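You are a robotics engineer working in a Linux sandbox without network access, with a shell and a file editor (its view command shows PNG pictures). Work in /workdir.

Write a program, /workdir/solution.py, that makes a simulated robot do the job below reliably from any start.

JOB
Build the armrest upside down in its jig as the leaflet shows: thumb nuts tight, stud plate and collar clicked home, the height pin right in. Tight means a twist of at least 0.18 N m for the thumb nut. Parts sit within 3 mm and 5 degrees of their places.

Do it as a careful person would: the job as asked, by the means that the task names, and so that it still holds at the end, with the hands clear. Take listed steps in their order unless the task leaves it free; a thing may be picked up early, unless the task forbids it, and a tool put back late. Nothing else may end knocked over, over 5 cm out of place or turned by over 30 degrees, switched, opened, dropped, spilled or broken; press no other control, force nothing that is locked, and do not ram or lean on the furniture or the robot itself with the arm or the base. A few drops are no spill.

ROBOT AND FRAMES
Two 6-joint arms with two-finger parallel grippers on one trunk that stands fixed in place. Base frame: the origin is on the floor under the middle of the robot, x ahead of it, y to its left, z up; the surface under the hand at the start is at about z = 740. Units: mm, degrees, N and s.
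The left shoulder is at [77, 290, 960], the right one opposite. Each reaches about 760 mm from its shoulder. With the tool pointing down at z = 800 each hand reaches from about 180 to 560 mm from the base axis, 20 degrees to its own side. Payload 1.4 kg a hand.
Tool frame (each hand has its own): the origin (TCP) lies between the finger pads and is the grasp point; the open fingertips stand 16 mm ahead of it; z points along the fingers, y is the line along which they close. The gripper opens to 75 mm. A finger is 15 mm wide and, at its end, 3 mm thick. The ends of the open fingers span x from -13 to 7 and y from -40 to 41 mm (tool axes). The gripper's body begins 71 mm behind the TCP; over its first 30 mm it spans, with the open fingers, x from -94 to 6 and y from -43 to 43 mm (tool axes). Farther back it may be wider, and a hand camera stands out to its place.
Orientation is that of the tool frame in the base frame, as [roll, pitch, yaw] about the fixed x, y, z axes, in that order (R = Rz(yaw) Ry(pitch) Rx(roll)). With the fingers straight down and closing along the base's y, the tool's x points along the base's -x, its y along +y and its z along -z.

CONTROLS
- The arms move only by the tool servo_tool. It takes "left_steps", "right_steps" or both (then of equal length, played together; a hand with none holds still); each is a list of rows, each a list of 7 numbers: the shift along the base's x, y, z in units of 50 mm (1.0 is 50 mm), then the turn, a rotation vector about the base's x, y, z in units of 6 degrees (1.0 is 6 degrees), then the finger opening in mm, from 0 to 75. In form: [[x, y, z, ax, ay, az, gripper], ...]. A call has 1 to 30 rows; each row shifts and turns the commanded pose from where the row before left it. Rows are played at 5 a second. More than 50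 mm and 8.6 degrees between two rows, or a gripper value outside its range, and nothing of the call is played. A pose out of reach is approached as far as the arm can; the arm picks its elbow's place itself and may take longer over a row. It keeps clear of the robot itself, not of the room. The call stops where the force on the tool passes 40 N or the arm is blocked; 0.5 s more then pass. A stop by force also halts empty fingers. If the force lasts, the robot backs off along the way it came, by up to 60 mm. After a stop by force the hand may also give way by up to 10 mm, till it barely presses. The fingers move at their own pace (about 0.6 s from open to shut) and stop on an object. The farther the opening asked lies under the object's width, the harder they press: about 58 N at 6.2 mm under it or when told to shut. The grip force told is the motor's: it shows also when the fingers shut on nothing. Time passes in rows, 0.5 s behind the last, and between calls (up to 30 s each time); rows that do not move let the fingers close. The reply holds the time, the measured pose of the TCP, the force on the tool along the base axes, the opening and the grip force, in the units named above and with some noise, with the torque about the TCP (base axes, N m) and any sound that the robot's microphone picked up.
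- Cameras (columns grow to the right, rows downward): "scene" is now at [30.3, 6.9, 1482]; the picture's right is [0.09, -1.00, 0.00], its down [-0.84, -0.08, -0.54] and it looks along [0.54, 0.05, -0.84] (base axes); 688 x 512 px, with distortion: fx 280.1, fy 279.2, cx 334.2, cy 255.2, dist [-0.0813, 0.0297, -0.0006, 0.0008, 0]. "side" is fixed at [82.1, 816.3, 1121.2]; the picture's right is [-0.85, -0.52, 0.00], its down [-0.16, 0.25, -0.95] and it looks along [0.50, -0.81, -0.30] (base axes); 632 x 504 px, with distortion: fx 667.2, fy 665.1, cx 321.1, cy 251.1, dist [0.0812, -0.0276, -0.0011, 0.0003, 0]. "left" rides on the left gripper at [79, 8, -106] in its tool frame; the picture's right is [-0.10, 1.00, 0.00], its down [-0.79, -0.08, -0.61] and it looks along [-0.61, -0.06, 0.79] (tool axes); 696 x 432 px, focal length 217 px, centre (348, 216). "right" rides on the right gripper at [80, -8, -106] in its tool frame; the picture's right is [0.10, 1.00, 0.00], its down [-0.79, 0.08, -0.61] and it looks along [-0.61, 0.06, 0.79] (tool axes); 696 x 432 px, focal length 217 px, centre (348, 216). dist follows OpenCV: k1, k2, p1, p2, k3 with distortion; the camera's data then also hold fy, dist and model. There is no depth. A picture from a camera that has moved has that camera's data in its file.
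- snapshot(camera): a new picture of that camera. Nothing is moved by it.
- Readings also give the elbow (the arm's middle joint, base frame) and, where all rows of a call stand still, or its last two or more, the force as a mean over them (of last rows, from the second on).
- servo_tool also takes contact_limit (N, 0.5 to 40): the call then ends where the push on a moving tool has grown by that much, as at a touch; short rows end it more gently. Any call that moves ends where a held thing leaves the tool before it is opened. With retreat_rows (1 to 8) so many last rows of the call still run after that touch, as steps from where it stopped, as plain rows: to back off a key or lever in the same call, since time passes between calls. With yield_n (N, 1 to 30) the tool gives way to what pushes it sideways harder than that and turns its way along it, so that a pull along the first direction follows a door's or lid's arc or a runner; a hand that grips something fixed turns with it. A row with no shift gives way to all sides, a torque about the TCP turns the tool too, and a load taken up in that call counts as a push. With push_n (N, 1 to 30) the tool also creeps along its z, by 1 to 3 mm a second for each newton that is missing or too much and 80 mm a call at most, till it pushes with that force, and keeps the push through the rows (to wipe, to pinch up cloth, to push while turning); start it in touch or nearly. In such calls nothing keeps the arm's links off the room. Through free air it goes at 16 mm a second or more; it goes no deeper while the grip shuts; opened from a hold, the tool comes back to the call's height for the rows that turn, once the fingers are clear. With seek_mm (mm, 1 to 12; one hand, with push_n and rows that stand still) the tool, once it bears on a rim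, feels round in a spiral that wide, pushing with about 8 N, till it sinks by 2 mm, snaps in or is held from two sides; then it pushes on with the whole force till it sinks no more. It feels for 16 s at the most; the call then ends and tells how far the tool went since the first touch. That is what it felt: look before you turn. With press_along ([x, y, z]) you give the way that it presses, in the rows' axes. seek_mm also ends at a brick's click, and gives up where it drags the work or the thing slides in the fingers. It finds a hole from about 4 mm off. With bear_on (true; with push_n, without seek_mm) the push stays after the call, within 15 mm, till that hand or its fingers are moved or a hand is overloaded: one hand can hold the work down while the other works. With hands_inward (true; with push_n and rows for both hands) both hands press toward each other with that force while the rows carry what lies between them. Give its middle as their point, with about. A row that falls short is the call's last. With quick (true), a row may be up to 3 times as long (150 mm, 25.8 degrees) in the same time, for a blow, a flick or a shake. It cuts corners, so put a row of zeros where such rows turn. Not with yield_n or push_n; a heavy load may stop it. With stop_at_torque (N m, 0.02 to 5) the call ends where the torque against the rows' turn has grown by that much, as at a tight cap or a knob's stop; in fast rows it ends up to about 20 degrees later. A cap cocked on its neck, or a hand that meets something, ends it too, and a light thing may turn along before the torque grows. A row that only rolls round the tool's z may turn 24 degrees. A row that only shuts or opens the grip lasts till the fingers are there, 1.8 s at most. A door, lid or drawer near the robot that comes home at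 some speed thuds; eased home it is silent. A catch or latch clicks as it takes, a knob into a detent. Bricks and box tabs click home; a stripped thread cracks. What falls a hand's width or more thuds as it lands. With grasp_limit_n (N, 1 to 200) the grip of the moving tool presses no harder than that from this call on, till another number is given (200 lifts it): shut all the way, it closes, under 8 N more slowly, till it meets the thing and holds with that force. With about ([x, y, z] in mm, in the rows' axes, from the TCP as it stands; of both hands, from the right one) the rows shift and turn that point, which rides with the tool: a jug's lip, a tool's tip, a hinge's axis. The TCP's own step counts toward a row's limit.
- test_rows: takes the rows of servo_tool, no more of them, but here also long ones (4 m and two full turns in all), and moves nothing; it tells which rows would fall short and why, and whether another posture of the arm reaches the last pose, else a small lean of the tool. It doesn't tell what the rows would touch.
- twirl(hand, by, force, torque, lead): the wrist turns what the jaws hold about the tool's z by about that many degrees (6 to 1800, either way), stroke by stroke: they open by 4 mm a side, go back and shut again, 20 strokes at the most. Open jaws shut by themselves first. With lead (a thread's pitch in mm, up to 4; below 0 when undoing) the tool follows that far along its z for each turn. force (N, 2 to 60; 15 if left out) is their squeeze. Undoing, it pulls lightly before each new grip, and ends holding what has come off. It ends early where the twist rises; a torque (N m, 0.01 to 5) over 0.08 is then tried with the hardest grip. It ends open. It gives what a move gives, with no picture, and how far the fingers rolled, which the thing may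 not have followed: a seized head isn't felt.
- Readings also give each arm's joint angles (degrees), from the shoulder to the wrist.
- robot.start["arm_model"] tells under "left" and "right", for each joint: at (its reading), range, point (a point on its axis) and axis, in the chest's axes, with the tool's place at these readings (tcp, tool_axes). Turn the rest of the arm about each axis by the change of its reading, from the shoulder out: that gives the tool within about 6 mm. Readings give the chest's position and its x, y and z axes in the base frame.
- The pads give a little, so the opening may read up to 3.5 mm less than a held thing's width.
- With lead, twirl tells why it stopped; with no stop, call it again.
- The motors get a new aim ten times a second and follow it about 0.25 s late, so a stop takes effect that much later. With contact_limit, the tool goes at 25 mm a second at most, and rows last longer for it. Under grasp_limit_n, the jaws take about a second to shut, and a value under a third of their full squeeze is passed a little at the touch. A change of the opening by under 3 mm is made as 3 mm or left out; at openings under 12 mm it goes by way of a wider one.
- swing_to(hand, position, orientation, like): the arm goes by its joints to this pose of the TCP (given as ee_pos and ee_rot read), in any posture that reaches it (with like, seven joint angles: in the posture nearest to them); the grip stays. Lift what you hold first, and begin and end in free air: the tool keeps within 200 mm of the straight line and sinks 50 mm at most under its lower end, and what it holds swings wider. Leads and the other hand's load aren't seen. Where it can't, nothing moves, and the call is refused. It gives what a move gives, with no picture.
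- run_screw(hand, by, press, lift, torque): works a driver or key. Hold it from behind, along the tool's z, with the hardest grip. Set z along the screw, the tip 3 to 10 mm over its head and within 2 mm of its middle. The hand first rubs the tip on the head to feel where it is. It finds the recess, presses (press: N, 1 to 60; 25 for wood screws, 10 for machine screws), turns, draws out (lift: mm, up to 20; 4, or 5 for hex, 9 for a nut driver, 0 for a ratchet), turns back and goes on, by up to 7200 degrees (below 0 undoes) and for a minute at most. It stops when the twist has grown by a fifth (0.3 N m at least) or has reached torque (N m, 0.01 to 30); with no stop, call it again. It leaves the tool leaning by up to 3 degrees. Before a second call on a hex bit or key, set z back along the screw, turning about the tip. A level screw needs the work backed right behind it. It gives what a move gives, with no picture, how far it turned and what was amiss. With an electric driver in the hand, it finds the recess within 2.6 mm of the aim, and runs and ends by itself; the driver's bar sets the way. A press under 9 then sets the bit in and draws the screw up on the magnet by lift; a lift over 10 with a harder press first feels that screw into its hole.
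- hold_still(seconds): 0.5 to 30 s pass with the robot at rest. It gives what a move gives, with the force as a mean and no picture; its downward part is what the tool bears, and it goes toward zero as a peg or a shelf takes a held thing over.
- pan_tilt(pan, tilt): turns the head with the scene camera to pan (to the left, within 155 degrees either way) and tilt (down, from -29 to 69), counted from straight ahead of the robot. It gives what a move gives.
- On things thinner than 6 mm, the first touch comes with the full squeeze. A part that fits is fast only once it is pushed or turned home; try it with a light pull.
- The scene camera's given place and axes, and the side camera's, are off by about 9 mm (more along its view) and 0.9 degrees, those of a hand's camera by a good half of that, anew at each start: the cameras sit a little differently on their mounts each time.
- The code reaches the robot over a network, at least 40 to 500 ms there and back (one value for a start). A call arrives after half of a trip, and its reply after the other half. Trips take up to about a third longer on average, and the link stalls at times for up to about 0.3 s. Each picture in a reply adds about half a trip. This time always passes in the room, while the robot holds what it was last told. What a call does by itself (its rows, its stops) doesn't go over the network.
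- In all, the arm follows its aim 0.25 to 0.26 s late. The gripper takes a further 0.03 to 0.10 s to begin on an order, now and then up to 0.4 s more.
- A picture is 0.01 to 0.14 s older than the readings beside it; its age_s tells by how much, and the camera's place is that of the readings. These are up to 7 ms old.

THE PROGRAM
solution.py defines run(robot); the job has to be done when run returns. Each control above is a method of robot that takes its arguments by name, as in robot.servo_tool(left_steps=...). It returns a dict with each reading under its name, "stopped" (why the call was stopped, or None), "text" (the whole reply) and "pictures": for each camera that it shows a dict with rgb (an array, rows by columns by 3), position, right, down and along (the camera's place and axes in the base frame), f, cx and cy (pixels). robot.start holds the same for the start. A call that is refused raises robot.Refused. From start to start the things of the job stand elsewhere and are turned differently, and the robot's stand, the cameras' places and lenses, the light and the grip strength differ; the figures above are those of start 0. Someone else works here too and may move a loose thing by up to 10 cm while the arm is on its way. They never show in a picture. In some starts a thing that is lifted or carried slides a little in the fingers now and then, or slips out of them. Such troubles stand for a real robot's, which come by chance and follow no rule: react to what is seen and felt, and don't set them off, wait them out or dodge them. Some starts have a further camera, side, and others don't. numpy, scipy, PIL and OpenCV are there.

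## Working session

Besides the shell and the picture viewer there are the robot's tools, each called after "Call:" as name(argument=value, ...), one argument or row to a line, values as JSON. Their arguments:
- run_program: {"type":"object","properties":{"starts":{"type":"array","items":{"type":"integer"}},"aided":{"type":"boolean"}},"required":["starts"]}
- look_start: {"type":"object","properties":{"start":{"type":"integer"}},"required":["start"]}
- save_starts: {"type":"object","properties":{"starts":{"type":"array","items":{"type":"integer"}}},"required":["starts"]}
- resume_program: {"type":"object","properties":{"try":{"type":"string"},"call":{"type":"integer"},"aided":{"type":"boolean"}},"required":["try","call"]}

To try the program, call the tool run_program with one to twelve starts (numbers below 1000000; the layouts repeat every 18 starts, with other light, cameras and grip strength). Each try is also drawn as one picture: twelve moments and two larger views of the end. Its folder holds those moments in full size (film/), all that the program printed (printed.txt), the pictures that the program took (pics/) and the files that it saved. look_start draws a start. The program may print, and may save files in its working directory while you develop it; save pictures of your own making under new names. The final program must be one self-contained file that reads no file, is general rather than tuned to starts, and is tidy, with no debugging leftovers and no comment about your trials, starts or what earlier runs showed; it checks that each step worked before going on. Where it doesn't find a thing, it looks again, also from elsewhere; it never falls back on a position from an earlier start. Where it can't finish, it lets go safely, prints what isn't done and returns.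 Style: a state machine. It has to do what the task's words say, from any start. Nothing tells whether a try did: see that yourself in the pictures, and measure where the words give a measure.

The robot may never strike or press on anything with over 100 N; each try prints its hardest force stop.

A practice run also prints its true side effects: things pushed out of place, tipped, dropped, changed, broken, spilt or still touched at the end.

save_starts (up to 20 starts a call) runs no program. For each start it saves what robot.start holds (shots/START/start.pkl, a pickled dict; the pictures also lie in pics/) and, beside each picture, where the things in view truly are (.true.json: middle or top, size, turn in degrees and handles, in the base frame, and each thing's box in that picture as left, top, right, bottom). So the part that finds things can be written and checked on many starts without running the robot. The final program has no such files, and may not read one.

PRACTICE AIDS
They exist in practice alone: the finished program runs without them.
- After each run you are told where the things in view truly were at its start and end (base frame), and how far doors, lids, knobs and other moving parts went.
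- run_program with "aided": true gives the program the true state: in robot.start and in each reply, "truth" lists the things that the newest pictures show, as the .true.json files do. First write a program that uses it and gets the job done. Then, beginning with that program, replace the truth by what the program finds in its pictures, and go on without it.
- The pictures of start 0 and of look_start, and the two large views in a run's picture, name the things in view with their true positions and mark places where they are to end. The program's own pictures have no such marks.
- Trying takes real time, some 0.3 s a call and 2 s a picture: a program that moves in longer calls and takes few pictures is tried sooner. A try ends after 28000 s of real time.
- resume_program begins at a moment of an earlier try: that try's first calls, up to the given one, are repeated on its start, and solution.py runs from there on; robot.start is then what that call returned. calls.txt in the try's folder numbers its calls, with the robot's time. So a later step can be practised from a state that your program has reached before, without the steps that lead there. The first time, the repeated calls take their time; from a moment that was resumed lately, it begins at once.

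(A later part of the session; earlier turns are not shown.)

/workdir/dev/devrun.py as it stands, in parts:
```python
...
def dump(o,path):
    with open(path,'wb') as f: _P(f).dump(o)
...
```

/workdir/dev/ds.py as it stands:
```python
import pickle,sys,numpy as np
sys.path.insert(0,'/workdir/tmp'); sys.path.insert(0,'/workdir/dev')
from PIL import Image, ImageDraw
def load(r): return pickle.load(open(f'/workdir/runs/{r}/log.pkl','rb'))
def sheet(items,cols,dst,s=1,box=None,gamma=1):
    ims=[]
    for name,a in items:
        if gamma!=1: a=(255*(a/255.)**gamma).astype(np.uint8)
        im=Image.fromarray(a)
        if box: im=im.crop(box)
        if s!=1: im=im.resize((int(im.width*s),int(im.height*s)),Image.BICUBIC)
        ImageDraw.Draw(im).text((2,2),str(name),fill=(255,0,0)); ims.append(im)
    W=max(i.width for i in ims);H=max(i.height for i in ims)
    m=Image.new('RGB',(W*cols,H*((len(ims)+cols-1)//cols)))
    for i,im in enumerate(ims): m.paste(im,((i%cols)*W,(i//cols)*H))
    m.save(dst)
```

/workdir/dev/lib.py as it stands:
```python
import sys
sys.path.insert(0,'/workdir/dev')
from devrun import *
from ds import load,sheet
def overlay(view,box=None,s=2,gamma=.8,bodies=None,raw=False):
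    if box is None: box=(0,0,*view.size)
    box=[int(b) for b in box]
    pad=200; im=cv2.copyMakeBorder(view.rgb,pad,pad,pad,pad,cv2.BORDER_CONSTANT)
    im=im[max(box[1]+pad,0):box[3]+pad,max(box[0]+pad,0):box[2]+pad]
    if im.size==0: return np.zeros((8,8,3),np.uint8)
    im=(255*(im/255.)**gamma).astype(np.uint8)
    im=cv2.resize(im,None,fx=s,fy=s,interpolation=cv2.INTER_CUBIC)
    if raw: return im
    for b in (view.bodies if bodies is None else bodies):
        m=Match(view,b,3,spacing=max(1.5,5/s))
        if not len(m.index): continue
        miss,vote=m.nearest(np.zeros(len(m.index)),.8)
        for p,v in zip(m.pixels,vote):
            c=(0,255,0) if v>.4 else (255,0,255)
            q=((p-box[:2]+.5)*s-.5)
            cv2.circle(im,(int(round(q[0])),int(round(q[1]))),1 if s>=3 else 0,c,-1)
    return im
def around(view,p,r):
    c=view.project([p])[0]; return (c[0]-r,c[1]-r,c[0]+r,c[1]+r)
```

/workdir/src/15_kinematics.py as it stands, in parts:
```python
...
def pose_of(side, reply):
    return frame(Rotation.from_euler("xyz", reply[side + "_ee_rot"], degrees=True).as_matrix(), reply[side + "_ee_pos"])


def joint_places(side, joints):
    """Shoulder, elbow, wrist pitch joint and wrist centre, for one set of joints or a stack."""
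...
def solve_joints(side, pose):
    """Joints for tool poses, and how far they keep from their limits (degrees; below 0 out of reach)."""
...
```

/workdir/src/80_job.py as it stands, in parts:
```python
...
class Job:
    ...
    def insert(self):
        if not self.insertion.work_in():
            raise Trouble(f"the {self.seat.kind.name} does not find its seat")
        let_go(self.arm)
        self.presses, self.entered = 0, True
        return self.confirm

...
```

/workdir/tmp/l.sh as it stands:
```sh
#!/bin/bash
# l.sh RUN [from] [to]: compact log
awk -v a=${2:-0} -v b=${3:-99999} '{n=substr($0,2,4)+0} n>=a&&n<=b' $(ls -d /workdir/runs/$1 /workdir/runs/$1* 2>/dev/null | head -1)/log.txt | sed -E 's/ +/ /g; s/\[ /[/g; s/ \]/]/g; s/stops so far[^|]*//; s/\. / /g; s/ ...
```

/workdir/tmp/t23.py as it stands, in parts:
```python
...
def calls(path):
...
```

```bash
cd /workdir && timeout 100 python tmp/t23.py 039_start32 right 760 800 | cut -c1-220
```

```text
760 read [ -7.7  33.9 109.8  31.1  -2.3 -60.6] room 56.9 cmd-read [0. 0. 0. 0. 0. 0.] room 56.9 [0.2, -0.1, 1.5] [0.02, 0.03, 0.02] 
762 read [ -7.6  33.9 109.8  31.1  -2.3 -60.5] room 56.9 cmd-read [-0.1  0.  -0.1  0.  -0.  -0.1] room 56.9 [-1.4, 0.1, 2.1] [-0.01, 0.05, -0.01] 
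764 read [ -7.7  31.1 108.1  35.7  -2.4 -60.5] room 52.3 cmd-read [-0.  -0.6  0.1  0.4  0.1 -0. ] room 51.9 [0.3, -0.4, -1.0] [-0.05, -0.03, 0.0] 
766 read [23.1 62.1 37.8 75.1 -2.8 65.8] room 6.3 cmd-read [-0.1 -0.1 -0.9  0.9 -0.2  0.2] room 5.5 [-1.1, -1.1, -1.4] [-0.02, 0.0, 0.0] 
773 read [23.  64.6 34.1 74.3 -2.5 65.9] room 3.1 cmd-read [-0.2 -0.4 -0.3  2.2 -0.4 -0.4] room 2.9 [5.3, 2.1, -0.1] [0.03, -0.14, -0.05] 
774 read [22.9 65.2 32.9 74.3 -2.6 65.3] room 2.2 cmd-read [-0.3 -0.7  0.6  4.  -0.5 -0.4] room 2.6 [3.3, 1.7, -0.5] [0.11, -0.3, -0.02] 
776 read [23.2 67.4 29.1 68.2 -2.6 66.5] room -0.4 cmd-read [-0.5 -1.4  1.8 13.7 -0.4 -1.2] room 0.8 [2.4, 2.0, -1.2] [0.07, -0.04, 0.01] 
777 read [  7.7  22.9 124.   28.5  -2.1  45.7] room 51.0 cmd-read [ 0.   0.2  0.3 -1.  -0.7 -0.3] room 50.7 [1.9, 1.3, -1.9] [0.01, 0.01, -0.06] 
779 read [  7.6  25.3 126.9  23.3  -2.3  45.3] room 48.1 cmd-read [ 0.1  0.9 -0.2 -1.2 -0.8 -0.2] room 48.3 [-0.1, 0.0, 2.3] [0.0, 0.04, -0.01] 
780 read [  7.7  25.9 126.5  23.3  -2.4  45.3] room 48.5 cmd-read [ 0.1  0.8 -0.1 -1.2 -0.9 -0.1] room 48.6 [-2.5, 0.4, 0.4] [0.0, 0.02, 0.0] 
782 read [  7.7  26.2 125.3  23.5  -2.5  45.4] room 49.7 cmd-read [-0.1  0.7 -0.2 -1.  -1.  -0.3] room 49.9 [-2.0, 0.6, 0.6] [0.01, 0.01, -0.02] 
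784 read [  7.8  26.6 125.3  23.2  -2.5  45.3] room 49.7 cmd-read [-0.2  0.3 -0.2 -0.7 -1.  -0.2] room 49.9 [-1.0, -0.4, 5.1] [-0.02, 0.0, 0.02] 
786 read [  7.7  26.6 125.5  23.   -2.7  45.3] room 49.5 cmd-read [-0.1  0.3 -0.4 -0.6 -0.8 -0.3] room 49.9 [0.0, 0.1, 1.5] [-0.03, 0.04, 0.04] 
787 read [  7.9  20.3 124.   31.   -2.7  45.4] room 51.0 cmd-read [-0.1  0.  -0.7  0.4 -0.6 -0.2] room 51.7 [0.5, -0.7, -1.3] [0.01, -0.03, 0.04] 
789 read [  7.9  20.3 123.9  31.   -2.7  45.4] room 51.1 cmd-read [-0.1  0.  -0.7  0.3 -0.6 -0.2] room 51.7 [0.7, -0.6, -0.9] [-0.03, -0.04, -0.02] 
790 read [ 13.1  22.4 119.1  33.8  -2.7   6.1] room 54.2 cmd-read [-0.1  0.6 -0.9  0.4 -0.8 -0.4] room 53.8 [-0.8, -0.3, 1.0] [0.0, 0.04, -0.04] 
792 read [ 13.4  25.4 120.7  29.3  -2.7   6.2] room 54.3 cmd-read [-0.1  0.9 -0.9  0.1 -0.9 -0.5] room 55.2 [-1.0, -0.7, 1.4] [-0.01, 0.02, 0.02] 
794 read [ 13.6  27.3 121.2  26.7  -2.6   6.3] room 53.8 cmd-read [-0.4  0.8 -0.8  0.1 -1.2 -0.7] room 54.6 [-0.1, 0.4, 0.9] [0.03, 0.05, 0.0] 
796 read [ 13.1  29.1 121.4  25.1  -3.1   6. ] room 53.6 cmd-read [-0.2  0.6 -0.7 -0.2 -1.  -0.7] room 54.3 [1.0, 0.1, 1.6] [0.0, 0.01, -0.01] 
798 read [ 13.   29.1 121.3  25.2  -3.2   6. ] room 53.7 cmd-read [-0.1  0.5 -0.6 -0.2 -0.9 -0.7] room 54.3 [-1.2, 0.6, 0.9] [-0.05, -0.01, 0.01] 
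800 read [ 12.9  26.4 120.1  29.2  -3.2   5.7] room 54.9 cmd-read [-0.   0.1 -0.5  0.  -0.9 -0.4] room 55.4 [1.1, 0.1, -1.1] [-0.01, -0.04, -0.01] 
```

```bash
cd /workdir && python - <<'E'
import re
t=open('runs/039_start32/raw.txt').read().split('\n# ')
for blk in t:
    m=re.match(r'#? ?(\d+) ',blk)
    if m and int(m[1]) in (766,773,774,776):
        print(blk[:1800]); print('-----')
E
```

```text
766 servo_tool {'right_steps': [[0.108, 0.132, 0.087, 0.052, -0.007, -0.446, 0.0], [0.205, 0.283, 0.18, 0.11, -0.013, -0.891, 0.0], [0.235, 0.385, 0.235, 0.147, -0.012, -1.114, 0.0], [0.211, 0.416, 0.244, 0.157, -0.008, -1.112, 0.0], [0.185, 0.442, 0.253, 0.168, -0.002, -1.111, 0.0], [0.159, 0.463, 0.25, 0.178, 0.009, -1.109, 0.0], [0.16, 0.449, 0.029, 0.181, 0.109, -1.087, 0.0], [0.143, 0.463, 0.025, 0.172, 0.117, -1.088, 0.0], [0.126, 0.474, 0.02, 0.162, 0.124, -1.088, 0.0], [0.108, 0.481, 0.016, 0.152, 0.131, -1.089, 0.0], [0.09, 0.485, 0.01, 0.142, 0.138, -1.089, 0.0], [0.07, 0.485, 0.005, 0.132, 0.143, -1.09, 0.0], [0.05, 0.482, -0.001, 0.121, 0.149, -1.09, 0.0], [0.029, 0.475, -0.007, 0.11, 0.153, -1.091, 0.0], [0.008, 0.372, -0.01, 0.08, 0.126, -0.873, 0.0], [-0.001, 0.183, -0.007, 0.037, 0.064, -0.437, 0.0]]} 
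time: 1646.7
left_ee_pos: [245.0, 385.9, 970.0]
left_ee_rot: [179.4, 0.2, -154.7]
left_contact_force: [1.3, 0.1, 0.5]
left_torque: [0.01, 0.0, 0.02]
left_finger_gap: 35.3
left_grip_force: 0.1
left_joint angles: [-24.6, -5.4, 0.0, 112.0, 73.2, 90.6, 0.7]
left_elbow: [54.9, 297.9, 1223.2]
right_ee_pos: [508.0, -56.3, 861.6]
right_ee_rot: [174.3, -0.5, 137.5]
right_contact_force: [-1.1, -1.1, -1.4]
right_torque: [-0.02, 0.0, 0.0]
right_finger_gap: 23.9
right_grip_force: 59.5
right_joint angles: [23.1, 62.0, 0.0, 38.0, 75.0, 87.2, 65.8]
right_elbow: [293.1, -200.0, 1083.9]
right joints allow a turn about the tool's z of: [50.0, -10.0]
chest position: [0.2, -0.0, 960.0]
chest axes: [[1.0, 0.0, 0.0], [0.0, 1.0, 0.0], [0.0, 0.0, 1.0]]
head pan, tilt: [-2.1, 53.3]
-----
773 servo_tool {'right_steps': [[0.118, 0.052, 0.078, -0.135, -0.113, -0.137, 0.0], [0.0, -0.0, 0.0, -0.0, -0.0, 0.0, 0.0], [0.002, -0.015, -0.009, 0.034, 0.012, 0.04, 0.0], [0.002, -0.015, -0.009, 0.034, 0.012, 0.04, 0.0], [0.002, -0.015, -0.009, 0.034, 0.012, 0.04, 0.0], [0.002, -0.015, -0.009, 0.034, 0.012, 0.04, 0.0], [-0.0, 0.0, -0.05, 0.0, 0.0, 0.0, 0.0], [-0.0, 0.0, -0.05, 0.0, 0.0, 0.0, 0.0], [-0.0, 0.0, -0.05, 0.0, 0.0, 0.0, 0.0], [0.0, 0.0, 0.0, 0.0, 0.0, 0.0, 0.0]]} 
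time: 1672.5
left_ee_pos: [247.1, 388.7, 967.6]
left_ee_rot: [179.6, -0.3, -155.8]
left_contact_force: [1.1, 0.8, 0.7]
left_torque: [0.02, -0.01, -0.02]
left_finger_gap: 35.3
left_grip_force: 0.1
left_joint angles: [-24.9, -4.2, 0.0, 111.5, 73.0, 90.4, -0.7]
left_elbow: [61.0, 299.8, 1223.1]
right_ee_pos: [521.2, -52.6, 857.1]
right_ee_rot: [172.5, 0.6, 137.2]
right_contact_force: [5.3, 2.1, -0.1]
right_torque: [0.03, -0.14, -0.05]
right_finger_gap: 23.9
right_grip_force: 58.7
right_joint angles: [23.0, 64.6, 0.0, 34.0, 74.3, 87.5, 65.9]
right_elbow: [298.0, -199.1, 1072.9]
right joints allow a turn about the tool's z of: [50.0, -10.0]
chest position: [0.2, -0.0, 960.0]
chest axes: [[1.0, 0.0, 0.0], [0.0, 1.0, 0.0], [0.0, 0.0, 1.0]]
head pan, tilt: [-2.1, 53.3]
-----
774 servo_tool {'right_steps': [[-0.132, -0.02, 0.168, -0.229, 0.226, -0.09, 0.0], [0.0, -0.0, 0.0, -0.0, 0.0, -0.0, 0.0], [0.003, -0.015, -0.009, 0.034, 0.012, 0.04, 0.0], [0.003, -0.015, -0.009, 0.034, 0.012, 0.04, 0.0], [0.003, -0.015, -0.009, 0.034, 0.012, 0.04, 0.0], [0.003, -0.015, -0.009, 0.034, 0.012, 0.04, 0.0], [-0.0, 0.0, -0.05, 0.0, 0.0, 0.0, 0.0], [-0.0, 0.0, -0.05, 0.0, 0.0, 0.0, 0.0], [-0.0, 0.0, -0.05, 0.0, 0.0, 0.0, 0.0], [0.0, 0.0, 0.0, 0.0, 0.0, 0.0, 0.0]]} 
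time: 1675.5
left_ee_pos: [247.1, 388.7, 967.6]
left_ee_rot: [179.6, -0.3, -155.8]
left_contact_force: [0.1, 0.7, 0.2]
left_torque: [0.0, 0.02, -0.02]
left_finger_gap: 35.3
left_grip_force: 0.1
left_joint angles: [-24.9, -4.2, 0.0, 111.5, 73.0, 90.4, -0.7]
left_elbow: [61.0, 299.8, 1223.1]
right_ee_pos: [524.1, -52.3, 857.0]
right_ee_rot: [172.0, 0.8, 137.7]
right_contact_force: [3.3, 1.7, -0.5]
right_torque: [0.11, -0.3, -0.02]
right_finger_gap: 23.9
right_grip_force: 59.0
right_joint angles: [22.9, 64.9, 0.0, 33.4, 74.0, 87.4, 65.3]
right_elbow: [299.1, -199.0, 1072.1]
right joints allow a turn about the tool's z of: [50.0, -10.0]
chest position: [0.2, -0.0, 960.0]
chest axes: [[1.0, 0.0, 0.0], [0.0, 1.0, 0.0], [0.0, 0.0, 1.0]]
head pan, tilt: [-2.1, 53.3]
-----
776 servo_tool {'right_steps': [[-0.158, 0.007, 0.162, -0.302, 0.335, -0.219, 0.0], [0.0, 0.0, 0.0, 0.0, -0.0, 0.0, 0.0], [0.003, -0.015, -0.008, 0.034, 0.011, 0.041, 0.0], [0.003, -0.015, -0.008, 0.034, 0.011, 0.041, 0.0], [0.003, -0.015, -0.008, 0.034, 0.011, 0.041, 0.0], [0.003, -0.015, -0.008, 0.034, 0.011, 0.041, 0.0], [-0.0, 0.0, -0.05, 0.0, 0.0, 0.0, 0.0], [-0.0, 0.0, -0.05, 0.0, 0.0, 0.0, 0.0], [-0.0, 0.0, -0.05, 0.0, 0.0, 0.0, 0.0], [0.0, 0.0, 0.0, 0.0, 0.0, 0.0, 0.0]]} 
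time: 1678.1
left_ee_pos: [247.1, 388.8, 967.5]
left_ee_rot: [179.5, -0.3, -155.8]
left_contact_force: [-0.1, 0.3, -0.2]
left_torque: [0.02, 0.0, 0.01]
left_finger_gap: 35.3
left_grip_force: 0.1
left_joint angles: [-24.9, -4.2, 0.0, 111.5, 73.0, 90.5, -0.7]
left_elbow: [61.0, 299.8, 1223.1]
right_ee_pos: [555.9, -35.4, 858.9]
right_ee_rot: [164.9, 3.8, 136.6]
right_contact_force: [2.4, 2.0, -1.2]
right_torque: [0.07, -0.04, 0.01]
right_finger_gap: 23.9
right_grip_force: 58.8
right_joint angles: [23.2, 67.4, 0.0, 29.2, 68.1, 87.4, 66.4]
right_elbow: [302.0, -196.2, 1061.9]
right joints allow a turn about the tool's z of: [50.0, 0.0]
chest position: [0.1, -0.0, 960.0]
chest axes: [[1.0, 0.0, 0.0001], [0.0, 1.0, 0.0], [-0.0001, 0.0, 1.0]]
head pan, tilt: [-2.1, 53.3]
stops so far: 1, the hardest at 40 N
stopped in row 5 (right hand): the force on the tool passed its limit at 40 N (the readings are from after the stop); the commanded pose is now the measured one
-----
```

```bash
cd /workdir && cat tmp/s.sh; tmp/s.sh 039_start32 700 900 | cut -c1-200 | head -60
```

```text
#!/bin/bash
# s.sh RUN from to : only decisions
/workdir/tmp/l.sh $1 ${2:-0} ${3:-99999} | grep -E "${4:-TROUBLE|take |lay |laid|pick cost|blocker|drag|find |SLIP|confirm [a-z ]* [0-9]|FAILED|support|stopped|out of reach|touch}" | grep -v "== STATE" | cut -c1-${W:-170}
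[751 1618 183] confirm thumb nut 0.89 [-0.14 0.31 -0.02 -0.02 0.1 0] [([508.0, 66.0, 822.0], -148.0, 0), ([413.0, -375.0, 760.0], -90.0, 0)]
[751 1618 184] pick cost 1.2211775316364903
[752 1624 184] take thumb nut grasp [-0 0 26 0 180 0] skew 0
[776 1678 190] servo r 10 [-7.24 -2.66 -1.04 -0.98 2.28 -0.34] g 0.0 -> [555.9 -35.4 858.9] F [2.4 2 -1.2] T [0.07 -0.04 0.01] gap 23.9 58.8 | stopped in row 5 (right han
[776 1678 190] TROUBLE the right hand was stopped: stopped in row 5 (right hand): the force on the tool passed its limit at 40 N (the readings are from after the stop); t
[776 1678 192] lay 5.3343118010962565 [-160 -225 0 0 0 40]
[788 1697 194] laid 0.77 [-161.71 -225.81 0 -0 -0 39.96] [([508.0, 66.0, 822.0], -148.0, 0), ([346.0, -225.0, 752.0], -180.0, 0)]
[788 1697 195] pick cost 1.2387590380189797
[788 1697 195] take thumb nut grasp [-0 0 26 0 180 0] skew 0
[816 1757 200] LOOK right FAILED
[818 1761 200] servo r 11 [-19.38 -6.3 -0.91 -1.84 4.05 -0.04] g 0.0 -> [510.3 -54.9 858.9] F [1.8 0.9 -3.6] T [0.33 -0.76 0.02] gap 24.3 59.8 right hand out of reach, ap
[819 1762 200] servo r 10 [2.75 0.07 -2.18 0.21 -0.3 0.32] g 0.0 -> [507.9 -54.7 862.1] F [-5.7 -3.2 -2.9] T [0.33 -0.79 0.02] gap 24.3 58.8 right hand out of reach, appr
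[826 1782 205] servo l 17 [19.62 -277.41 -167.73 -14.13 -8.55 -26.87] g 35.0 -> [404.8 163.3 938.9] F [-0.9 0.3 0.5] T [-0.05 0.03 -0.01] gap 35.3 0.0 left hand out of re
[842 1819 207] confirm thumb nut 0.78 [0.55 0.51 6.93 0.21 -0.63 -0] [([508.0, 65.0, 822.0], -148.0, 0), ([508.0, -67.0, 828.0], 92.0, 0)]
[844 1828 208] TROUBLE the right arm fell short 
[846 1828 209] confirm thumb nut 0.9 [-0.35 0.14 6.12 0.26 -0.26 -0] [([508.0, 65.0, 822.0], -148.0, 0), ([508.0, -67.0, 828.0], 92.0, 0)]
[848 1834 210] servo r 3 [-38.03 2.58 -2.52 -2.22 10.86 0.22] g 35.0 -> [548.8 -66.3 895.5] F [1.4 2.6 -3.3] T [0.22 -0.88 0] gap 35.3 0.0 right hand out of reach, approa
[848 1834 210] TROUBLE the right arm fell short 
[850 1834 210] confirm thumb nut 0.89 [-0.84 -0.29 6.5 0.25 -0.3 0] [([508.0, 65.0, 822.0], -148.0, 0), ([508.0, -67.0, 828.0], 92.0, 0)]
[852 1838 211] servo r 2 [-35.17 -3.4 -20.2 -3.81 10.73 0.53] g 35.0 -> [532.4 -68.6 890.5] F [1.8 1.6 -1.5] T [0.16 -0.72 -0.04] gap 35.3 0.1 right hand out of reach, ap
[853 1840 211] servo r 2 [-19.15 -0.07 -15.08 -2.8 6.48 1.11] g 35.0 -> [519.8 -66.3 879.4] F [1.1 1.5 -2.4] T [0.23 -0.73 0.06] gap 35.3 0.1 right hand out of reach, app
[854 1841 211] servo r 1 [-6.55 -2.37 -3.99 -1.86 3.13 0.99] g 35.0 -> [513 -67.3 877.7] F [-3.9 1.2 -2.3] T [0.22 -0.7 0] gap 35.3 0.0 right hand out of reach, approache
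[856 1843 211] servo r 10 [-0.17 -3.55 -19.4 -1.15 1.39 1.19] g 35.0 -> [512.1 -67.4 870.8] F [-0.8 1.2 -2] T [0.2 -0.7 -0.02] gap 35.3 0.0 right hand out of reach, appro
[858 1845 212] servo r 10 [-0.3 -2.34 -12.21 -0.35 1.24 0.92] g 35.0 -> [508.8 -68.8 866.6] F [-2 -0.9 -2.4] T [0.22 -0.66 0.01] gap 35.3 0.0 right hand out of reach, app
[891 1906 213] support thumb nut 143 0.2
[891 1906 213] TROUBLE the thumb nut is not where it was 
```

View /workdir/runs/039_start32/film/07_1372s.png

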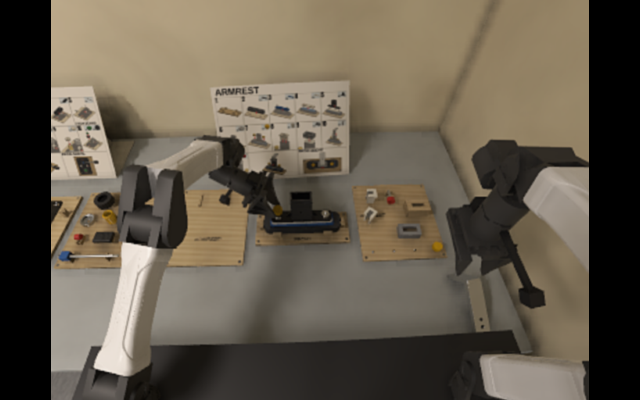

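```bash
cd /workdir && timeout 100 python tmp/t23.py 039_start32 right 812 895 | cut -c1-200; ls runs/039_start32/pics | sed -n 180,215p | tr '\n' ' '
```

```text
813 read [22.7 64.5 34.9 74.8 -3.5 69.9] room 3.7 cmd-read [0. 0. 0. 0. 0. 0.] room 3.7 [-7.6, -1.8, -2.9] [0.24, -0.73, 0.01] 
815 read [22.6 63.8 37.7 76.1 -4.5 70.9] room 6.3 cmd-read [ 0.1  0.4 -0.4 -2.1  1.1 -0.4] room 5.9 [-0.8, -0.4, 2.0] [0.19, -0.37, -0.03] 
817 read [22.5 66.  31.6 73.5 -3.6 70.3] room 1.2 cmd-read [ 0.2 -0.4  0.2  4.7  0.3  0.2] room 1.4 [-7.4, -3.8, -3.6] [0.42, -0.99, -0.03] 
818 read [22.8 63.3 36.4 76.2 -3.3 70.9] room 5.0 cmd-read [ 0.1  1.  -1.8  4.8  0.1 -0.2] room 3.5 [1.8, 0.9, -3.6] [0.33, -0.76, 0.02] OUT
819 read [23.  62.5 37.  76.5 -3.  71.5] room 5.6 cmd-read [-0.2  2.4 -3.3  4.4 -0.3 -1.2] room 2.8 [-5.7, -3.2, -2.9] [0.33, -0.79, 0.02] OUT
821 read [22.9 62.3 41.  77.1 -3.  70.8] room 9.5 cmd-read [-0.4  2.8 -4.1  0.2 -0.7 -1.5] room 5.5 [2.5, 1.6, -1.7] [0.18, -0.43, -0.01] 
823 read [22.8 62.8 36.8 75.8 -3.  70.8] room 5.4 cmd-read [-0.3  3.6 -5.2  5.7 -0.7 -1.4] room 1.2 [-7.6, -2.9, -3.2] [0.33, -0.75, -0.01] 
831 read [22.7 61.3 41.5 77.7 -3.2 70.8] room 10.0 cmd-read [-0.2  2.  -2.8 -0.9 -0.5 -1.6] room 7.2 [3.7, 1.5, -1.7] [0.13, -0.44, -0.03] 
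832 read [22.7 59.6 43.5 77.7 -3.  70.5] room 10.3 cmd-read [-0.3  2.  -1.6 -8.1 -0.7 -1.5] room 10.5 [4.4, 1.3, -0.1] [-0.04, -0.02, -0.04] 
834 read [22.7 59.5 46.1 68.6 -3.1 70.7] room 15.4 cmd-read [-0.3  2.2 -1.2 -8.6 -0.7 -1.6] room 13.9 [5.8, 3.0, 3.0] [-0.2, 0.17, -0.02] 
836 read [22.6 58.9 47.4 67.7 -3.2 70.6] room 17.1 cmd-read [-0.3  2.8 -2.5 -7.7 -0.6 -1.5] room 13.9 [5.5, 2.7, 6.8] [-0.46, 0.25, -0.03] 
837 read [ 22.6  49.2  65.6  58.9  -3.  105.4] room 12.6 cmd-read [ 1.1  3.5 -3.7 -6.1  4.5 -0.3] room 12.9 [-4.0, -1.5, 2.6] [-0.09, 0.18, 0.09] 
839 read [ 22.6  49.2  65.6  58.8  -3.  105.4] room 12.6 cmd-read [ 1.1  3.5 -3.7 -6.1  4.6 -0.3] room 12.9 [-3.0, -1.3, 3.1] [-0.01, 0.15, 0.03] 
840 read [ 22.6  49.6  65.2  59.   -2.9 105.5] room 12.5 cmd-read [ 1.1  3.1 -3.3 -6.2  4.5 -0.3] room 12.9 [-2.3, -1.4, 0.1] [0.04, -0.01, -0.02] 
841 read [ 22.6  48.3  59.1  66.5  -2.9 105.5] room 12.5 cmd-read [ 1.1  3.  -3.9 -5.7  4.5 -0.3] room 12.9 [0.0, 0.1, -2.3] [0.04, -0.01, 0.0] 
843 read [ 22.6  47.8  59.9  66.1  -2.9 105.5] room 12.5 cmd-read [ 1.1  3.5 -4.6 -5.2  4.4 -0.3] room 12.9 [-2.3, -0.1, -0.5] [0.02, -0.04, 0.02] 
844 read [  13.8   64.5   36.    75.6  -51.7 -103.6] room 4.7 cmd-read [  0.2  13.8 -22.3  31.2  -0.1 -10.9] room -60.7 [2.6, 1.8, -2.7] [0.15, -0.78, 0.01] 
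847 read [  13.8   64.4   36.5   75.7  -51.7 -103.6] room 5.1 cmd-read [  0.2  14.  -22.7  31.2  -0.1 -10.9] room -60.7 [1.2, 1.9, -3.1] [0.15, -0.76, -0.05] 
848 read [  14.1   62.2   37.1   76.   -53.2 -102.2] room 5.7 cmd-read [  1.   17.7 -23.4  39.3   0.5 -10.9] room -58.4 [1.4, 2.6, -3.3] [0.22, -0.88, 0.0] OUT
851 read [  14.1   62.2   37.2   76.   -53.2 -102.2] room 5.8 cmd-read [  1.   17.8 -23.5  39.3   0.5 -11. ] room -58.4 [0.1, 2.1, -2.4] [0.24, -0.87, -0.03] 
852 read [  14.3   60.7   40.9   77.3  -53.2 -101.2] room 9.4 cmd-read [  1.7  23.1 -27.1  44.6   1.  -10.7] room -54.0 [1.8, 1.6, -1.5] [0.16, -0.72, -0.04] OUT
853 read [  14.9   60.9   43.    77.8  -53.2 -100.4] room 10.2 cmd-read [  1.9  25.9 -29.3  47.5   1.7 -10.8] room -54.9 [1.1, 1.5, -2.4] [0.23, -0.73, 0.06] OUT
854 read [ 15.1  60.1  44.7  78.  -53.  -99.5] room 10.0 cmd-read [  2.1  27.8 -31.   49.5   2.7 -11.5] room -58.6 [-3.9, 1.2, -2.3] [0.22, -0.7, 0.0] OUT
856 read [ 15.3  60.9  44.6  78.  -52.3 -99.8] room 10.0 cmd-read [  1.9  29.3 -30.8  49.1   3.3 -11.6] room -63.5 [-0.8, 1.2, -2.0] [0.2, -0.7, -0.02] OUT
858 read [ 15.3  60.9  45.4  78.  -52.1 -99.6] room 10.0 cmd-read [  1.8  31.  -31.7  49.5   3.8 -12.7] room -68.1 [-2.0, -0.9, -2.4] [0.22, -0.66, 0.01] OUT
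860 read [  15.2   60.9   46.8   78.4  -52.3 -100.5] room 9.6 cmd-read [  1.9  32.  -33.1  49.3   4.8 -13.1] room -73.3 [-0.6, 1.6, -1.3] [0.11, -0.42, -0.05] 
862 read [  15.    63.2   45.    77.7  -52.1 -101.2] room 10.3 cmd-read [  2.   30.4 -31.3  48.4   5.2 -12.7] room -80.1 [-8.0, 0.5, -1.7] [0.16, -0.53, 0.01] 
864 read [  15.    63.4   44.8   78.1  -52.3 -101.6] room 9.9 cmd-read [  2.   30.3 -31.   48.    5.4 -12.2] room -80.1 [4.7, 2.1, 1.1] [-0.04, -0.38, -0.03] 
865 read [ 31.1  25.1 128.1 -35.9  11.3  18.9] room 46.9 cmd-read [-11.4  20.7  11.4 -40.4 -34.6  17.8] room 11.7 [3.0, 0.3, 4.6] [-0.67, -0.24, 0.06] 
866 read [ 31.1  25.4 128.4 -29.5  10.1  22.3] room 46.6 cmd-read [-11.4  20.5  11.1 -46.8 -33.4  14.4] room 11.7 [-1.5, -0.6, -0.2] [-0.02, -0.03, 0.0] 
867 read [ 32.2  25.6 117.7 -16.7  12.8  17.3] room 57.3 cmd-read [-11.   11.5  15.3 -39.7 -33.5  12.4] room 31.6 [-1.4, -2.8, 0.3] [0.05, -0.05, -0.03] 
868 read [  15.5   62.8   45.5   74.7  -52.2 -101. ] room 13.3 cmd-read [  1.9  26.5 -31.8  48.1   5.4 -12.3] room -86.4 [-3.0, 0.1, 0.2] [-0.01, -0.04, -0.01] 
869 read [  15.1   64.4   43.3   77.   -51.9 -101. ] room 11.0 cmd-read [  1.8  25.7 -29.5  47.9   5.4 -12.5] room -86.1 [-0.8, 0.8, -1.4] [0.1, -0.4, -0.02] 
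870 read [  14.8   64.1   44.    77.4  -51.9 -101.8] room 10.6 cmd-read [  2.   26.1 -30.2  48.8   5.5 -12.2] room -83.7 [4.6, 1.7, -2.3] [0.12, -0.35, -0.04] 
872 read [  15.1   64.5   42.    76.7  -51.5 -101.4] room 10.5 cmd-read [  1.9  25.6 -28.2  50.3   4.9 -12.6] room -84.3 [-9.4, -0.2, -2.0] [0.21, -0.62, 0.05] 
873 read [  15.1   64.7   42.6   77.3  -52.  -101.6] room 10.7 cmd-read [  2.   26.4 -28.9  52.    5.  -13.4] room -81.3 [0.8, 2.4, -2.0] [0.19, -0.72, 0.01] 
874 read [  15.    64.7   43.    77.4  -52.  -101.5] room 10.6 cmd-read [  2.2  26.4 -29.2  51.9   5.  -13.4] room -81.3 [-10.5, 0.1, 0.5] [0.18, -0.78, 0.03] 
875 read [ 31.3  25.7 128.5 -36.6  12.   18.8] room 46.5 cmd-read [-11.3  13.6  12.6 -35.4 -35.4  17.7] room 16.1 [5.2, 0.7, 3.8] [-0.59, -0.3, -0.08] 
876 read [ 31.4  25.8 129.  -32.    9.8  21.9] room 46.0 cmd-read [-11.4  13.5  12.1 -39.9 -33.2  14.6] room 16.1 [-0.1, 0.3, 1.1] [0.0, -0.07, 0.01] 
877 read [ 32.6  26.3 117.  -15.8  13.9  18.1] room 58.0 cmd-read [-11.2   4.5  16.6 -34.2 -33.6  11.7] room 37.9 [-2.7, -1.4, 0.7] [0.05, -0.03, -0.02] 
878 read [  15.5   61.6   48.9   73.   -51.5 -100.4] room 15.0 cmd-read [  1.8  25.  -35.1  51.5   4.9 -12.1] room -84.0 [-4.9, 0.6, -1.1] [0.02, -0.04, -0.03] 
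879 read [  14.9   64.6   42.5   76.9  -51.9 -101.1] room 11.1 cmd-read [  2.   22.1 -28.8  50.    5.2 -12.8] room -89.2 [-8.4, 0.1, -2.3] [0.08, -0.42, 0.03] 
880 read [  15.1   64.4   43.2   77.   -51.9 -101. ] room 11.0 cmd-read [  1.9  22.7 -29.5  51.6   5.1 -13.5] room -87.1 [-5.1, -0.2, -1.6] [0.03, -0.34, -0.01] 
882 read [  15.    66.2   39.3   76.3  -51.9 -102.2] room 7.7 cmd-read [  2.1  21.2 -25.5  54.    5.2 -13. ] room -87.4 [-10.0, 0.0, -2.6] [0.28, -0.81, 0.02] 
883 read [  15.    64.4   43.8   77.8  -52.  -102.1] room 10.2 cmd-read [  2.1  24.6 -30.   56.5   5.  -13.2] room -79.5 [1.1, 1.4, -2.6] [0.22, -0.8, 0.02] 
884 read [  15.    63.8   45.    78.2  -52.  -104.2] room 9.8 cmd-read [  2.2  25.2 -31.2  56.1   5.  -11.1] room -79.5 [10.4, 3.7, 0.8] [-0.1, -0.39, -0.09] 
885 read [ 31.1  24.9 131.7 -40.8  11.   19.8] room 43.3 cmd-read [-11.4   6.9  12.3 -28.1 -35.4  18.3] room 19.1 [4.2, -0.2, 4.1] [-0.55, -0.29, 0.02] 
886 read [ 31.2  25.2 132.  -34.9   9.   23.2] room 43.0 cmd-read [-11.5   6.7  12.1 -34.  -33.3  14.9] room 19.1 [0.1, -1.5, 0.7] [-0.03, -0.06, 0.01] 
887 read [ 32.7  26.6 117.7 -17.3  14.   17.9] room 57.3 cmd-read [-11.3  -2.5  14.8 -25.2 -33.9  12. ] room 42.5 [-1.2, -0.1, -0.2] [0.05, -0.04, -0.01] 
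888 read [  15.4   63.    45.7   74.7  -52.1 -101.3] room 13.3 cmd-read [  2.   20.7 -32.   53.9   5.5 -11.7] room -91.0 [-3.3, 0.3, -0.1] [-0.01, -0.03, -0.06] 
889 read [  15.    65.9   40.4   76.3  -51.4 -101.1] room 8.9 cmd-read [  1.9  18.5 -26.7  54.8   5.  -12.3] room -92.9 [-9.8, -0.7, -2.9] [0.21, -0.66, 0.03] 
890 read [  14.9   66.2   39.9   76.7  -51.4 -101.9] room 8.4 cmd-read [  2.1  19.1 -26.2  58.    4.8 -12.6] room -87.3 [-2.9, 0.6, -1.4] [0.19, -0.85, -0.02] 
892 read [  13.7   57.6   48.8   79.1  -51.1 -103. ] room 8.9 cmd-read [  2.1  24.2 -35.   59.6   5.5 -12.2] room -77.1 [-7.6, 1.3, -2.2] [0.1, -0.65, -0.01] 
895 read [  13.7   57.8   48.8   79.4  -51.2 -103.1] room 8.6 cmd-read [  2.1  23.9 -35.   59.2   5.5 -12. ] room -77.1 [-3.9, 1.8, -2.7] [0.11, -0.59, -0.05] 
1236_right.png 1238_right.json 1238_right.png 123_left.json 123_left.png 1241_right.json 1241_right.png 1243_right.json 1243_right.png 1245_right.json 1245_right.png 1247_right.json 1247_right.png 1249_right.json 1249_right.png 1251_right.json 1251_right.png 1253_right.json 1253_right.png 1254_right.json 1254_right.png 1256_left.json 1256_left.png 1259_right.json 1259_right.png 125_left.json 125_left.png 1261_right.json 1261_right.png 1268_right.json 1268_right.png 1270_right.json 1270_right.png 1272_right.json 1272_right.png 1274_right.json 
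```

```bash
cd /workdir && cat > tmp/t24.py <<'E'
import sys,glob; sys.path.insert(0,'dev'); sys.path.insert(0,'tmp')
from lib import *
from t23 import calls
rows=[]
for path in sorted(glob.glob('runs/03[4-9]*/raw.txt')):
    for n,k,kw,r in calls(path):
        if k!='servo_tool': continue
        for s in SIDES:
            if s+'_steps' not in kw or s+'_ee_pos' not in r: continue
            q,room=solve_joints(s,pose_of(s,r))
            ax=rot(Z,q[0])@Y
            places=joint_places(s,q)
            T=np.array(r[s+'_torque'])+np.cross((pose_of(s,r)[:3,3]-places[2])/1000,r[s+'_contact_force'])
            rows.append((path.split('/')[1],n,s,q,T@ax,'out of reach' in r['text']))
import pickle; pickle.dump(rows,open('tmp/t24.pkl','wb'))
for lo in range(25,125,5):
    some=[x for x in rows if lo<=x[3][2]<lo+5]
    some.sort(key=lambda x:-x[3][3])
    out=[];seen=set()
    for x in some:
        if (x[0],x[2]) in seen: continue
        seen.add((x[0],x[2])); out.append('%s/%d%s %.0f:%.1f T%.2f'%(x[0][-2:],x[1],x[2][0],x[3][2],x[3][3],x[4]))
        if len(out)==5: break
    print(lo,len(some),' | '.join(out))
E
timeout 500 python tmp/t24.py
```

```text
25 14 37/752r 30:83.6 T-0.72 | 28/728r 26:79.2 T-0.90 | 25/422r 30:78.0 T0.84 | 33/961r 28:71.9 T-0.33 | 32/1153r 28:71.1 T1.06
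30 95 34/773r 32:87.7 T-0.54 | 37/754r 34:80.3 T-0.54 | 21/352r 34:79.3 T-0.44 | 43/404r 34:79.2 T-1.14 | 28/694r 35:75.0 T0.26
35 570 29/782r 35:86.7 T0.71 | 22/892r 40:85.4 T-0.28 | 38/559r 37:85.3 T1.16 | 21/200l 36:84.1 T0.47 | 34/776r 37:83.7 T-1.06
40 1125 28/1019r 40:86.9 T-0.05 | 35/275r 44:85.0 T0.91 | 34/987r 44:83.0 T0.34 | 22/894r 45:82.2 T-0.43 | 30/906l 45:81.7 T0.28
45 1339 43/745r 47:83.2 T0.60 | 18/865r 46:83.1 T0.12 | 33/245l 46:82.9 T1.00 | 22/658r 49:82.2 T0.98 | 28/1025r 46:82.0 T0.14
50 1376 18/871r 53:83.8 T-1.08 | 25/866r 51:83.6 T0.77 | 43/749r 52:82.5 T-1.35 | 22/891r 50:81.5 T-0.79 | 33/16r 52:79.9 T0.93
55 1254 25/1153l 56:79.9 T1.15 | 18/881r 56:79.8 T-0.68 | 19/16r 56:79.5 T0.85 | 42/25r 56:79.1 T1.07 | 33/483r 56:78.6 T0.09
60 956 42/106l 62:81.0 T0.30 | 22/34l 60:76.7 T0.25 | 19/211r 64:76.2 T0.51 | 37/1115r 65:76.1 T-0.17 | 37/1129l 64:75.7 T0.44
65 439 37/1258l 65:79.9 T0.69 | 44/1001l 65:77.9 T0.02 | 33/418l 68:76.7 T0.98 | 33/459r 70:75.3 T0.43 | 29/16r 67:75.0 T-0.34
70 338 35/578r 71:81.7 T-0.24 | 19/216l 71:79.5 T-0.41 | 37/1490l 73:79.0 T0.70 | 44/1070r 72:78.5 T-0.59 | 27/53r 72:78.3 T0.75
75 355 28/209r 79:80.0 T-0.05 | 19/33l 80:78.5 T0.42 | 44/1069r 77:78.3 T-0.31 | 37/1117l 75:78.0 T0.16 | 33/25r 77:76.7 T0.18
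80 390 43/108l 83:84.9 T0.39 | 36/32l 82:80.3 T-0.46 | 42/167l 80:77.4 T0.69 | 37/1125r 81:76.1 T0.04 | 22/927r 81:75.7 T0.32
85 414 44/154l 87:85.3 T-0.42 | 34/1153l 88:75.9 T0.79 | 37/24r 90:74.9 T0.89 | 42/172l 85:71.2 T0.41 | 25/1161l 88:70.8 T0.50
90 412 21/41l 91:79.0 T-0.68 | 43/100l 92:78.4 T-0.05 | 36/46l 93:77.6 T-0.17 | 33/411l 95:73.6 T-0.26 | 35/593r 90:73.2 T0.83
95 566 25/148l 97:76.5 T-0.03 | 34/146l 98:74.2 T-0.35 | 22/113l 96:72.9 T-0.14 | 44/1063r 98:69.4 T-0.26 | 42/158l 97:68.8 T-0.32
100 952 43/111l 105:85.9 T-0.53 | 37/117l 103:85.7 T-0.55 | 35/46r 104:71.5 T-0.60 | 25/139l 105:70.4 T-0.09 | 29/25r 100:68.7 T-0.45
105 1108 25/152l 105:85.4 T0.04 | 34/150l 106:84.9 T0.12 | 35/47r 106:73.0 T-0.46 | 19/35r 106:68.9 T0.23 | 44/49r 108:68.0 T-0.57
110 1413 37/122l 115:77.1 T-0.46 | 35/36r 113:76.6 T-0.65 | 42/1720l 111:74.1 T-0.13 | 28/30l 111:74.1 T-0.28 | 28/100r 114:74.0 T-0.53
115 1171 42/2r 115:73.4 T-0.12 | 44/2r 115:73.3 T-0.15 | 19/208r 115:73.3 T-0.14 | 38/22r 115:73.3 T-0.39 | 30/14r 115:73.2 T0.33
120 869 37/126l 121:69.3 T-0.53 | 30/1180r 122:58.8 T0.39 | 42/335r 122:53.4 T0.55 | 33/326l 120:51.6 T-0.66 | 43/118l 123:48.9 T-0.42
```

```bash
cd /workdir && cat tmp/t14.py; ls runs/039_start32/cp | sed -n 1,200p | tr '\n' ' '; sed -n 1,80p dev/devrun.py
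```

```text
import sys; sys.path.insert(0,'/workdir/dev')
from lib import *
import glob
job,name=undump(glob.glob(sys.argv[1])[0])
seat=job.seat; print(seat.kind.name, to_twist(job.world.base))
for part in [p for p in job.world.lying() if p.kind is seat.kind and not p.seated]:
    plan=Plan(job.world,job.arms,part,seat); every=Grasps.square(part.kind)
    print('part',to_twist(part.pose))
    for arm in job.arms:
        c=plan.seating(arm,every)[0]; s=c.min(0)+every.costs
        for k in every.varied(s,6): print(' ',arm.side,round(s[k],1),round(every.costs[k],1),c[:,k],to_twist(every.poses[k]))
    ps=plan.picks()
    for p in ps[:3]: print(' pick',round(p.cost,1),p.arm.side,to_twist(p.grasp.poses[0]),plan.seating(p.arm,p.grasp)[0].ravel())
    if plan.values is not None: print(' values',plan.values.min(1), plan.places.stands[::18,:2,3].tolist())
0015_search.pkl 0053_choose.pkl 0053_pick.pkl 0067_deliver.pkl 0069_insert.pkl 0090_confirm.pkl 0091_choose.pkl 0091_pick.pkl 0105_deliver.pkl 0107_insert.pkl 0121_confirm.pkl 0122_push.pkl 0135_confirm.pkl 0136_choose.pkl 0136_pick.pkl 0157_deliver.pkl 0159_insert.pkl 0175_confirm.pkl 0176_choose.pkl 0176_pick.pkl 0192_deliver.pkl 0194_insert.pkl 0212_confirm.pkl 0213_choose.pkl 0213_pick.pkl 0233_deliver.pkl 0235_insert.pkl 0248_confirm.pkl 0251_choose.pkl 0251_pick.pkl 0254_recover.pkl 0255_choose.pkl 0255_search.pkl 0267_choose.pkl 0267_pick.pkl 0287_recover.pkl 0289_choose.pkl 0289_search.pkl 0301_choose.pkl 0301_clear.pkl 0301_pick.pkl 0315_deliver.pkl 0315_lay.pkl 0325_choose.pkl 0325_pick.pkl 0339_deliver.pkl 0341_insert.pkl 0436_recover.pkl 0439_lay.pkl 0440_recover.pkl 0441_choose.pkl 0441_search.pkl 0457_choose.pkl 0457_pick.pkl 0470_deliver.pkl 0472_insert.pkl 0489_confirm.pkl 0492_choose.pkl 0492_pick.pkl 0510_deliver.pkl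 0512_insert.pkl 0529_confirm.pkl 0532_tighten.pkl 0750_confirm.pkl 0751_choose.pkl 0751_pick.pkl 0765_deliver.pkl 0767_insert.pkl 0776_lay.pkl 0776_recover.pkl 0788_choose.pkl 0788_pick.pkl 0801_deliver.pkl 0803_insert.pkl 0841_confirm.pkl 0842_tighten.pkl 0844_recover.pkl 0845_choose.pkl 0845_confirm.pkl 0846_tighten.pkl 0848_recover.pkl 0849_choose.pkl 0849_confirm.pkl 0850_tighten.pkl 0891_recover.pkl 0893_choose.pkl 0893_search.pkl 0904_choose.pkl 0904_confirm.pkl 0905_tighten.pkl 1111_confirm.pkl 1112_choose.pkl 1112_pick.pkl 1128_deliver.pkl 1130_insert.pkl 1147_confirm.pkl 1148_choose.pkl 1148_pick.pkl 1157_recover.pkl 1158_choose.pkl 1158_search.pkl 1170_choose.pkl 1170_pick.pkl 1183_deliver.pkl 1185_insert.pkl 1304_confirm.pkl 1305_choose.pkl 1305_pick.pkl 1318_deliver.pkl 1320_insert.pkl 1334_confirm.pkl 1335_push.pkl 1345_confirm.pkl 1346_choose.pkl 1346_pick.pkl 1365_deliver.pkl 1368_insert.pkl 1384_confirm.pkl 1385_choose.pkl 1385_pick.pkl 1400_deliver.pkl 1402_insert.pkl 1421_confirm.pkl 1424_push.pkl 1435_confirm.pkl 1438_choose.pkl 1438_review.pkl 1441_end.pkl """Development wrapper: runs the sources with logging hooks."""
import glob,sys,pickle,time,io,traceback,os
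for _f in sorted(glob.glob('/workdir/src/*.py')):
    exec(compile(open(_f).read(),_f,'exec'))
np.set_printoptions(precision=2,suppress=True,linewidth=200)
_G=globals()
def _named():
    d={}
    for k,v in list(_G.items()):
        if isinstance(v,Kind): d['K:'+k]=v; d['S:'+k]=v.shape
        elif isinstance(v,Shape): d['G:'+k]=v
    for s in (1,-1): d[f'F:{s}']=FINGERS[s]
    for s in SIDES: d['B:'+s]=BODY_ROOM[s]
    return d
class _P(pickle.Pickler):
    def __init__(s,f): super().__init__(f); s.ids={id(v):k for k,v in _named().items()}
    def persistent_id(s,o):
        if isinstance(o,Tap): return 'robot'
        return s.ids.get(id(o))
class _U(pickle.Unpickler):
    robot=None
    def find_class(s,m,n):
        if n in('Dropped','Missing'): return Trouble
        if n in _G and m in ('devrun','lib','__main__','builtins') and isinstance(_G[n],type): return _G[n]
        return super().find_class(m,n)
    def persistent_load(s,k): return s.robot if k=='robot' else _named()[k]
def dump(o,path):
    with open(path,'wb') as f: _P(f).dump(o)
def undump(path,robot=None):
    with open(path,'rb') as f:
        u=_U(f); u.robot=robot; return u.load()
View.__getstate__=lambda s:{k:v for k,v in s.__dict__.items() if k in('chain','bodies','focal','middle','rgb','size','quality','n')}
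def _setstate(s,d):
    s.__dict__.update(d); s.smooth=cv2.GaussianBlur(s.rgb.astype(np.float32),(0,0),0.6)
View.__setstate__=_setstate
LOG=None; T0=time.time(); TAP=None
def log(*a):
    if LOG: print(f'[{TAP.n:4d} {TAP.t:6.0f} {time.process_time():5.0f}]',*a,file=LOG,flush=True)
class Tap:
    def __init__(s,robot):
        s.raw=open('raw.txt','w'); s.r=robot; s.n=0; s.t=robot.start['time']; s.start=robot.start; s.Refused=robot.Refused; s.pics=0
    def __getattr__(s,k):
        f=getattr(s.r,k)
        def g(**kw):
            r=f(**kw); s.n+=1; print('#',s.n,k,{a:(np.round(b,3).tolist() if isinstance(b,list) else b) for a,b in kw.items()},'\n'+r['text'],file=s.raw,flush=True); s.t=r.get('time',s.t); s.last=r
            if k=='snapshot': s.pics+=1
            else:
                h='left' if 'left_steps' in kw else 'right' if 'right_steps' in kw else kw.get('hand')
                if h:
                    rows=np.array(kw.get(h+'_steps',[[0]*7]))
                    ex={a:b for a,b in kw.items() if not a.endswith('_steps') and a!='press_along'}
                    txt=[l for l in r["text"].split("\n") if l and not any(l.startswith(p) for p in("time:","left_","right_","chest","head","left joints","right joints"))]
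                    log('   ',k[:5],h[0],len(rows),rows[:,:6].sum(0)*[50,50,50,6,6,6],'g',rows[-1,6],ex or '','->',np.array(r[h+'_ee_pos']),'F',np.array(r[h+'_contact_force']),'T',np.array(r[h+'_torque']),'gap',r[h+'_finger_gap'],r[h+'_grip_force'],' | '.join(txt))
            return r
        return g
_look=Arm.look
def _logged_look(s,*a,**k):
    before=s.pose; v=_look(s,*a,**k)
    if v is None:
        log('LOOK',s.side,'FAILED'); return v
    v.n=TAP.n; tool=v.chain[0]
    log('look',s.side,'q%.2f'%v.quality,'miss',to_twist(inv(before)@tool.pose),'sd',np.sqrt(np.diag(tool.cov)))
    os.makedirs('views',exist_ok=True); dump(v,f'views/{TAP.n:04d}.pkl')
    return v
def true_of(name):
    return [(t['centre'],t['yaw'],t['tilt']) for t in TAP.last.get('truth',[]) if t['name']==name]
def begin(robot):
    global LOG,TAP
    LOG=open('log.txt','w'); TAP=Tap(robot); Arm.look=_logged_look
    return TAP
def checkpoint(job,state):
    os.makedirs('cp',exist_ok=True); name=state.__name__ if state else 'end'
    log('== STATE',name, job.seat.kind.name if getattr(job,'seat',None) else '')
    dump((job,name),f'cp/{TAP.n:04d}_{name}.pkl')
def restore(robot,path):
    """continue from a checkpoint; call numbering goes on"""
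    job,name=undump(glob.glob(path)[0],robot); robot.n=int(os.path.basename(glob.glob(path)[0])[:4])
    return job,(getattr(job,name) if name!='end' else None)
Part.lays=0; Job.entered=False; Job.origin=None; Plan.extra_leg=4.0
Seat.on_column=property(lambda s: bool(s.mate) and s.mate.kind is COLUMN, lambda s,v: None)
```

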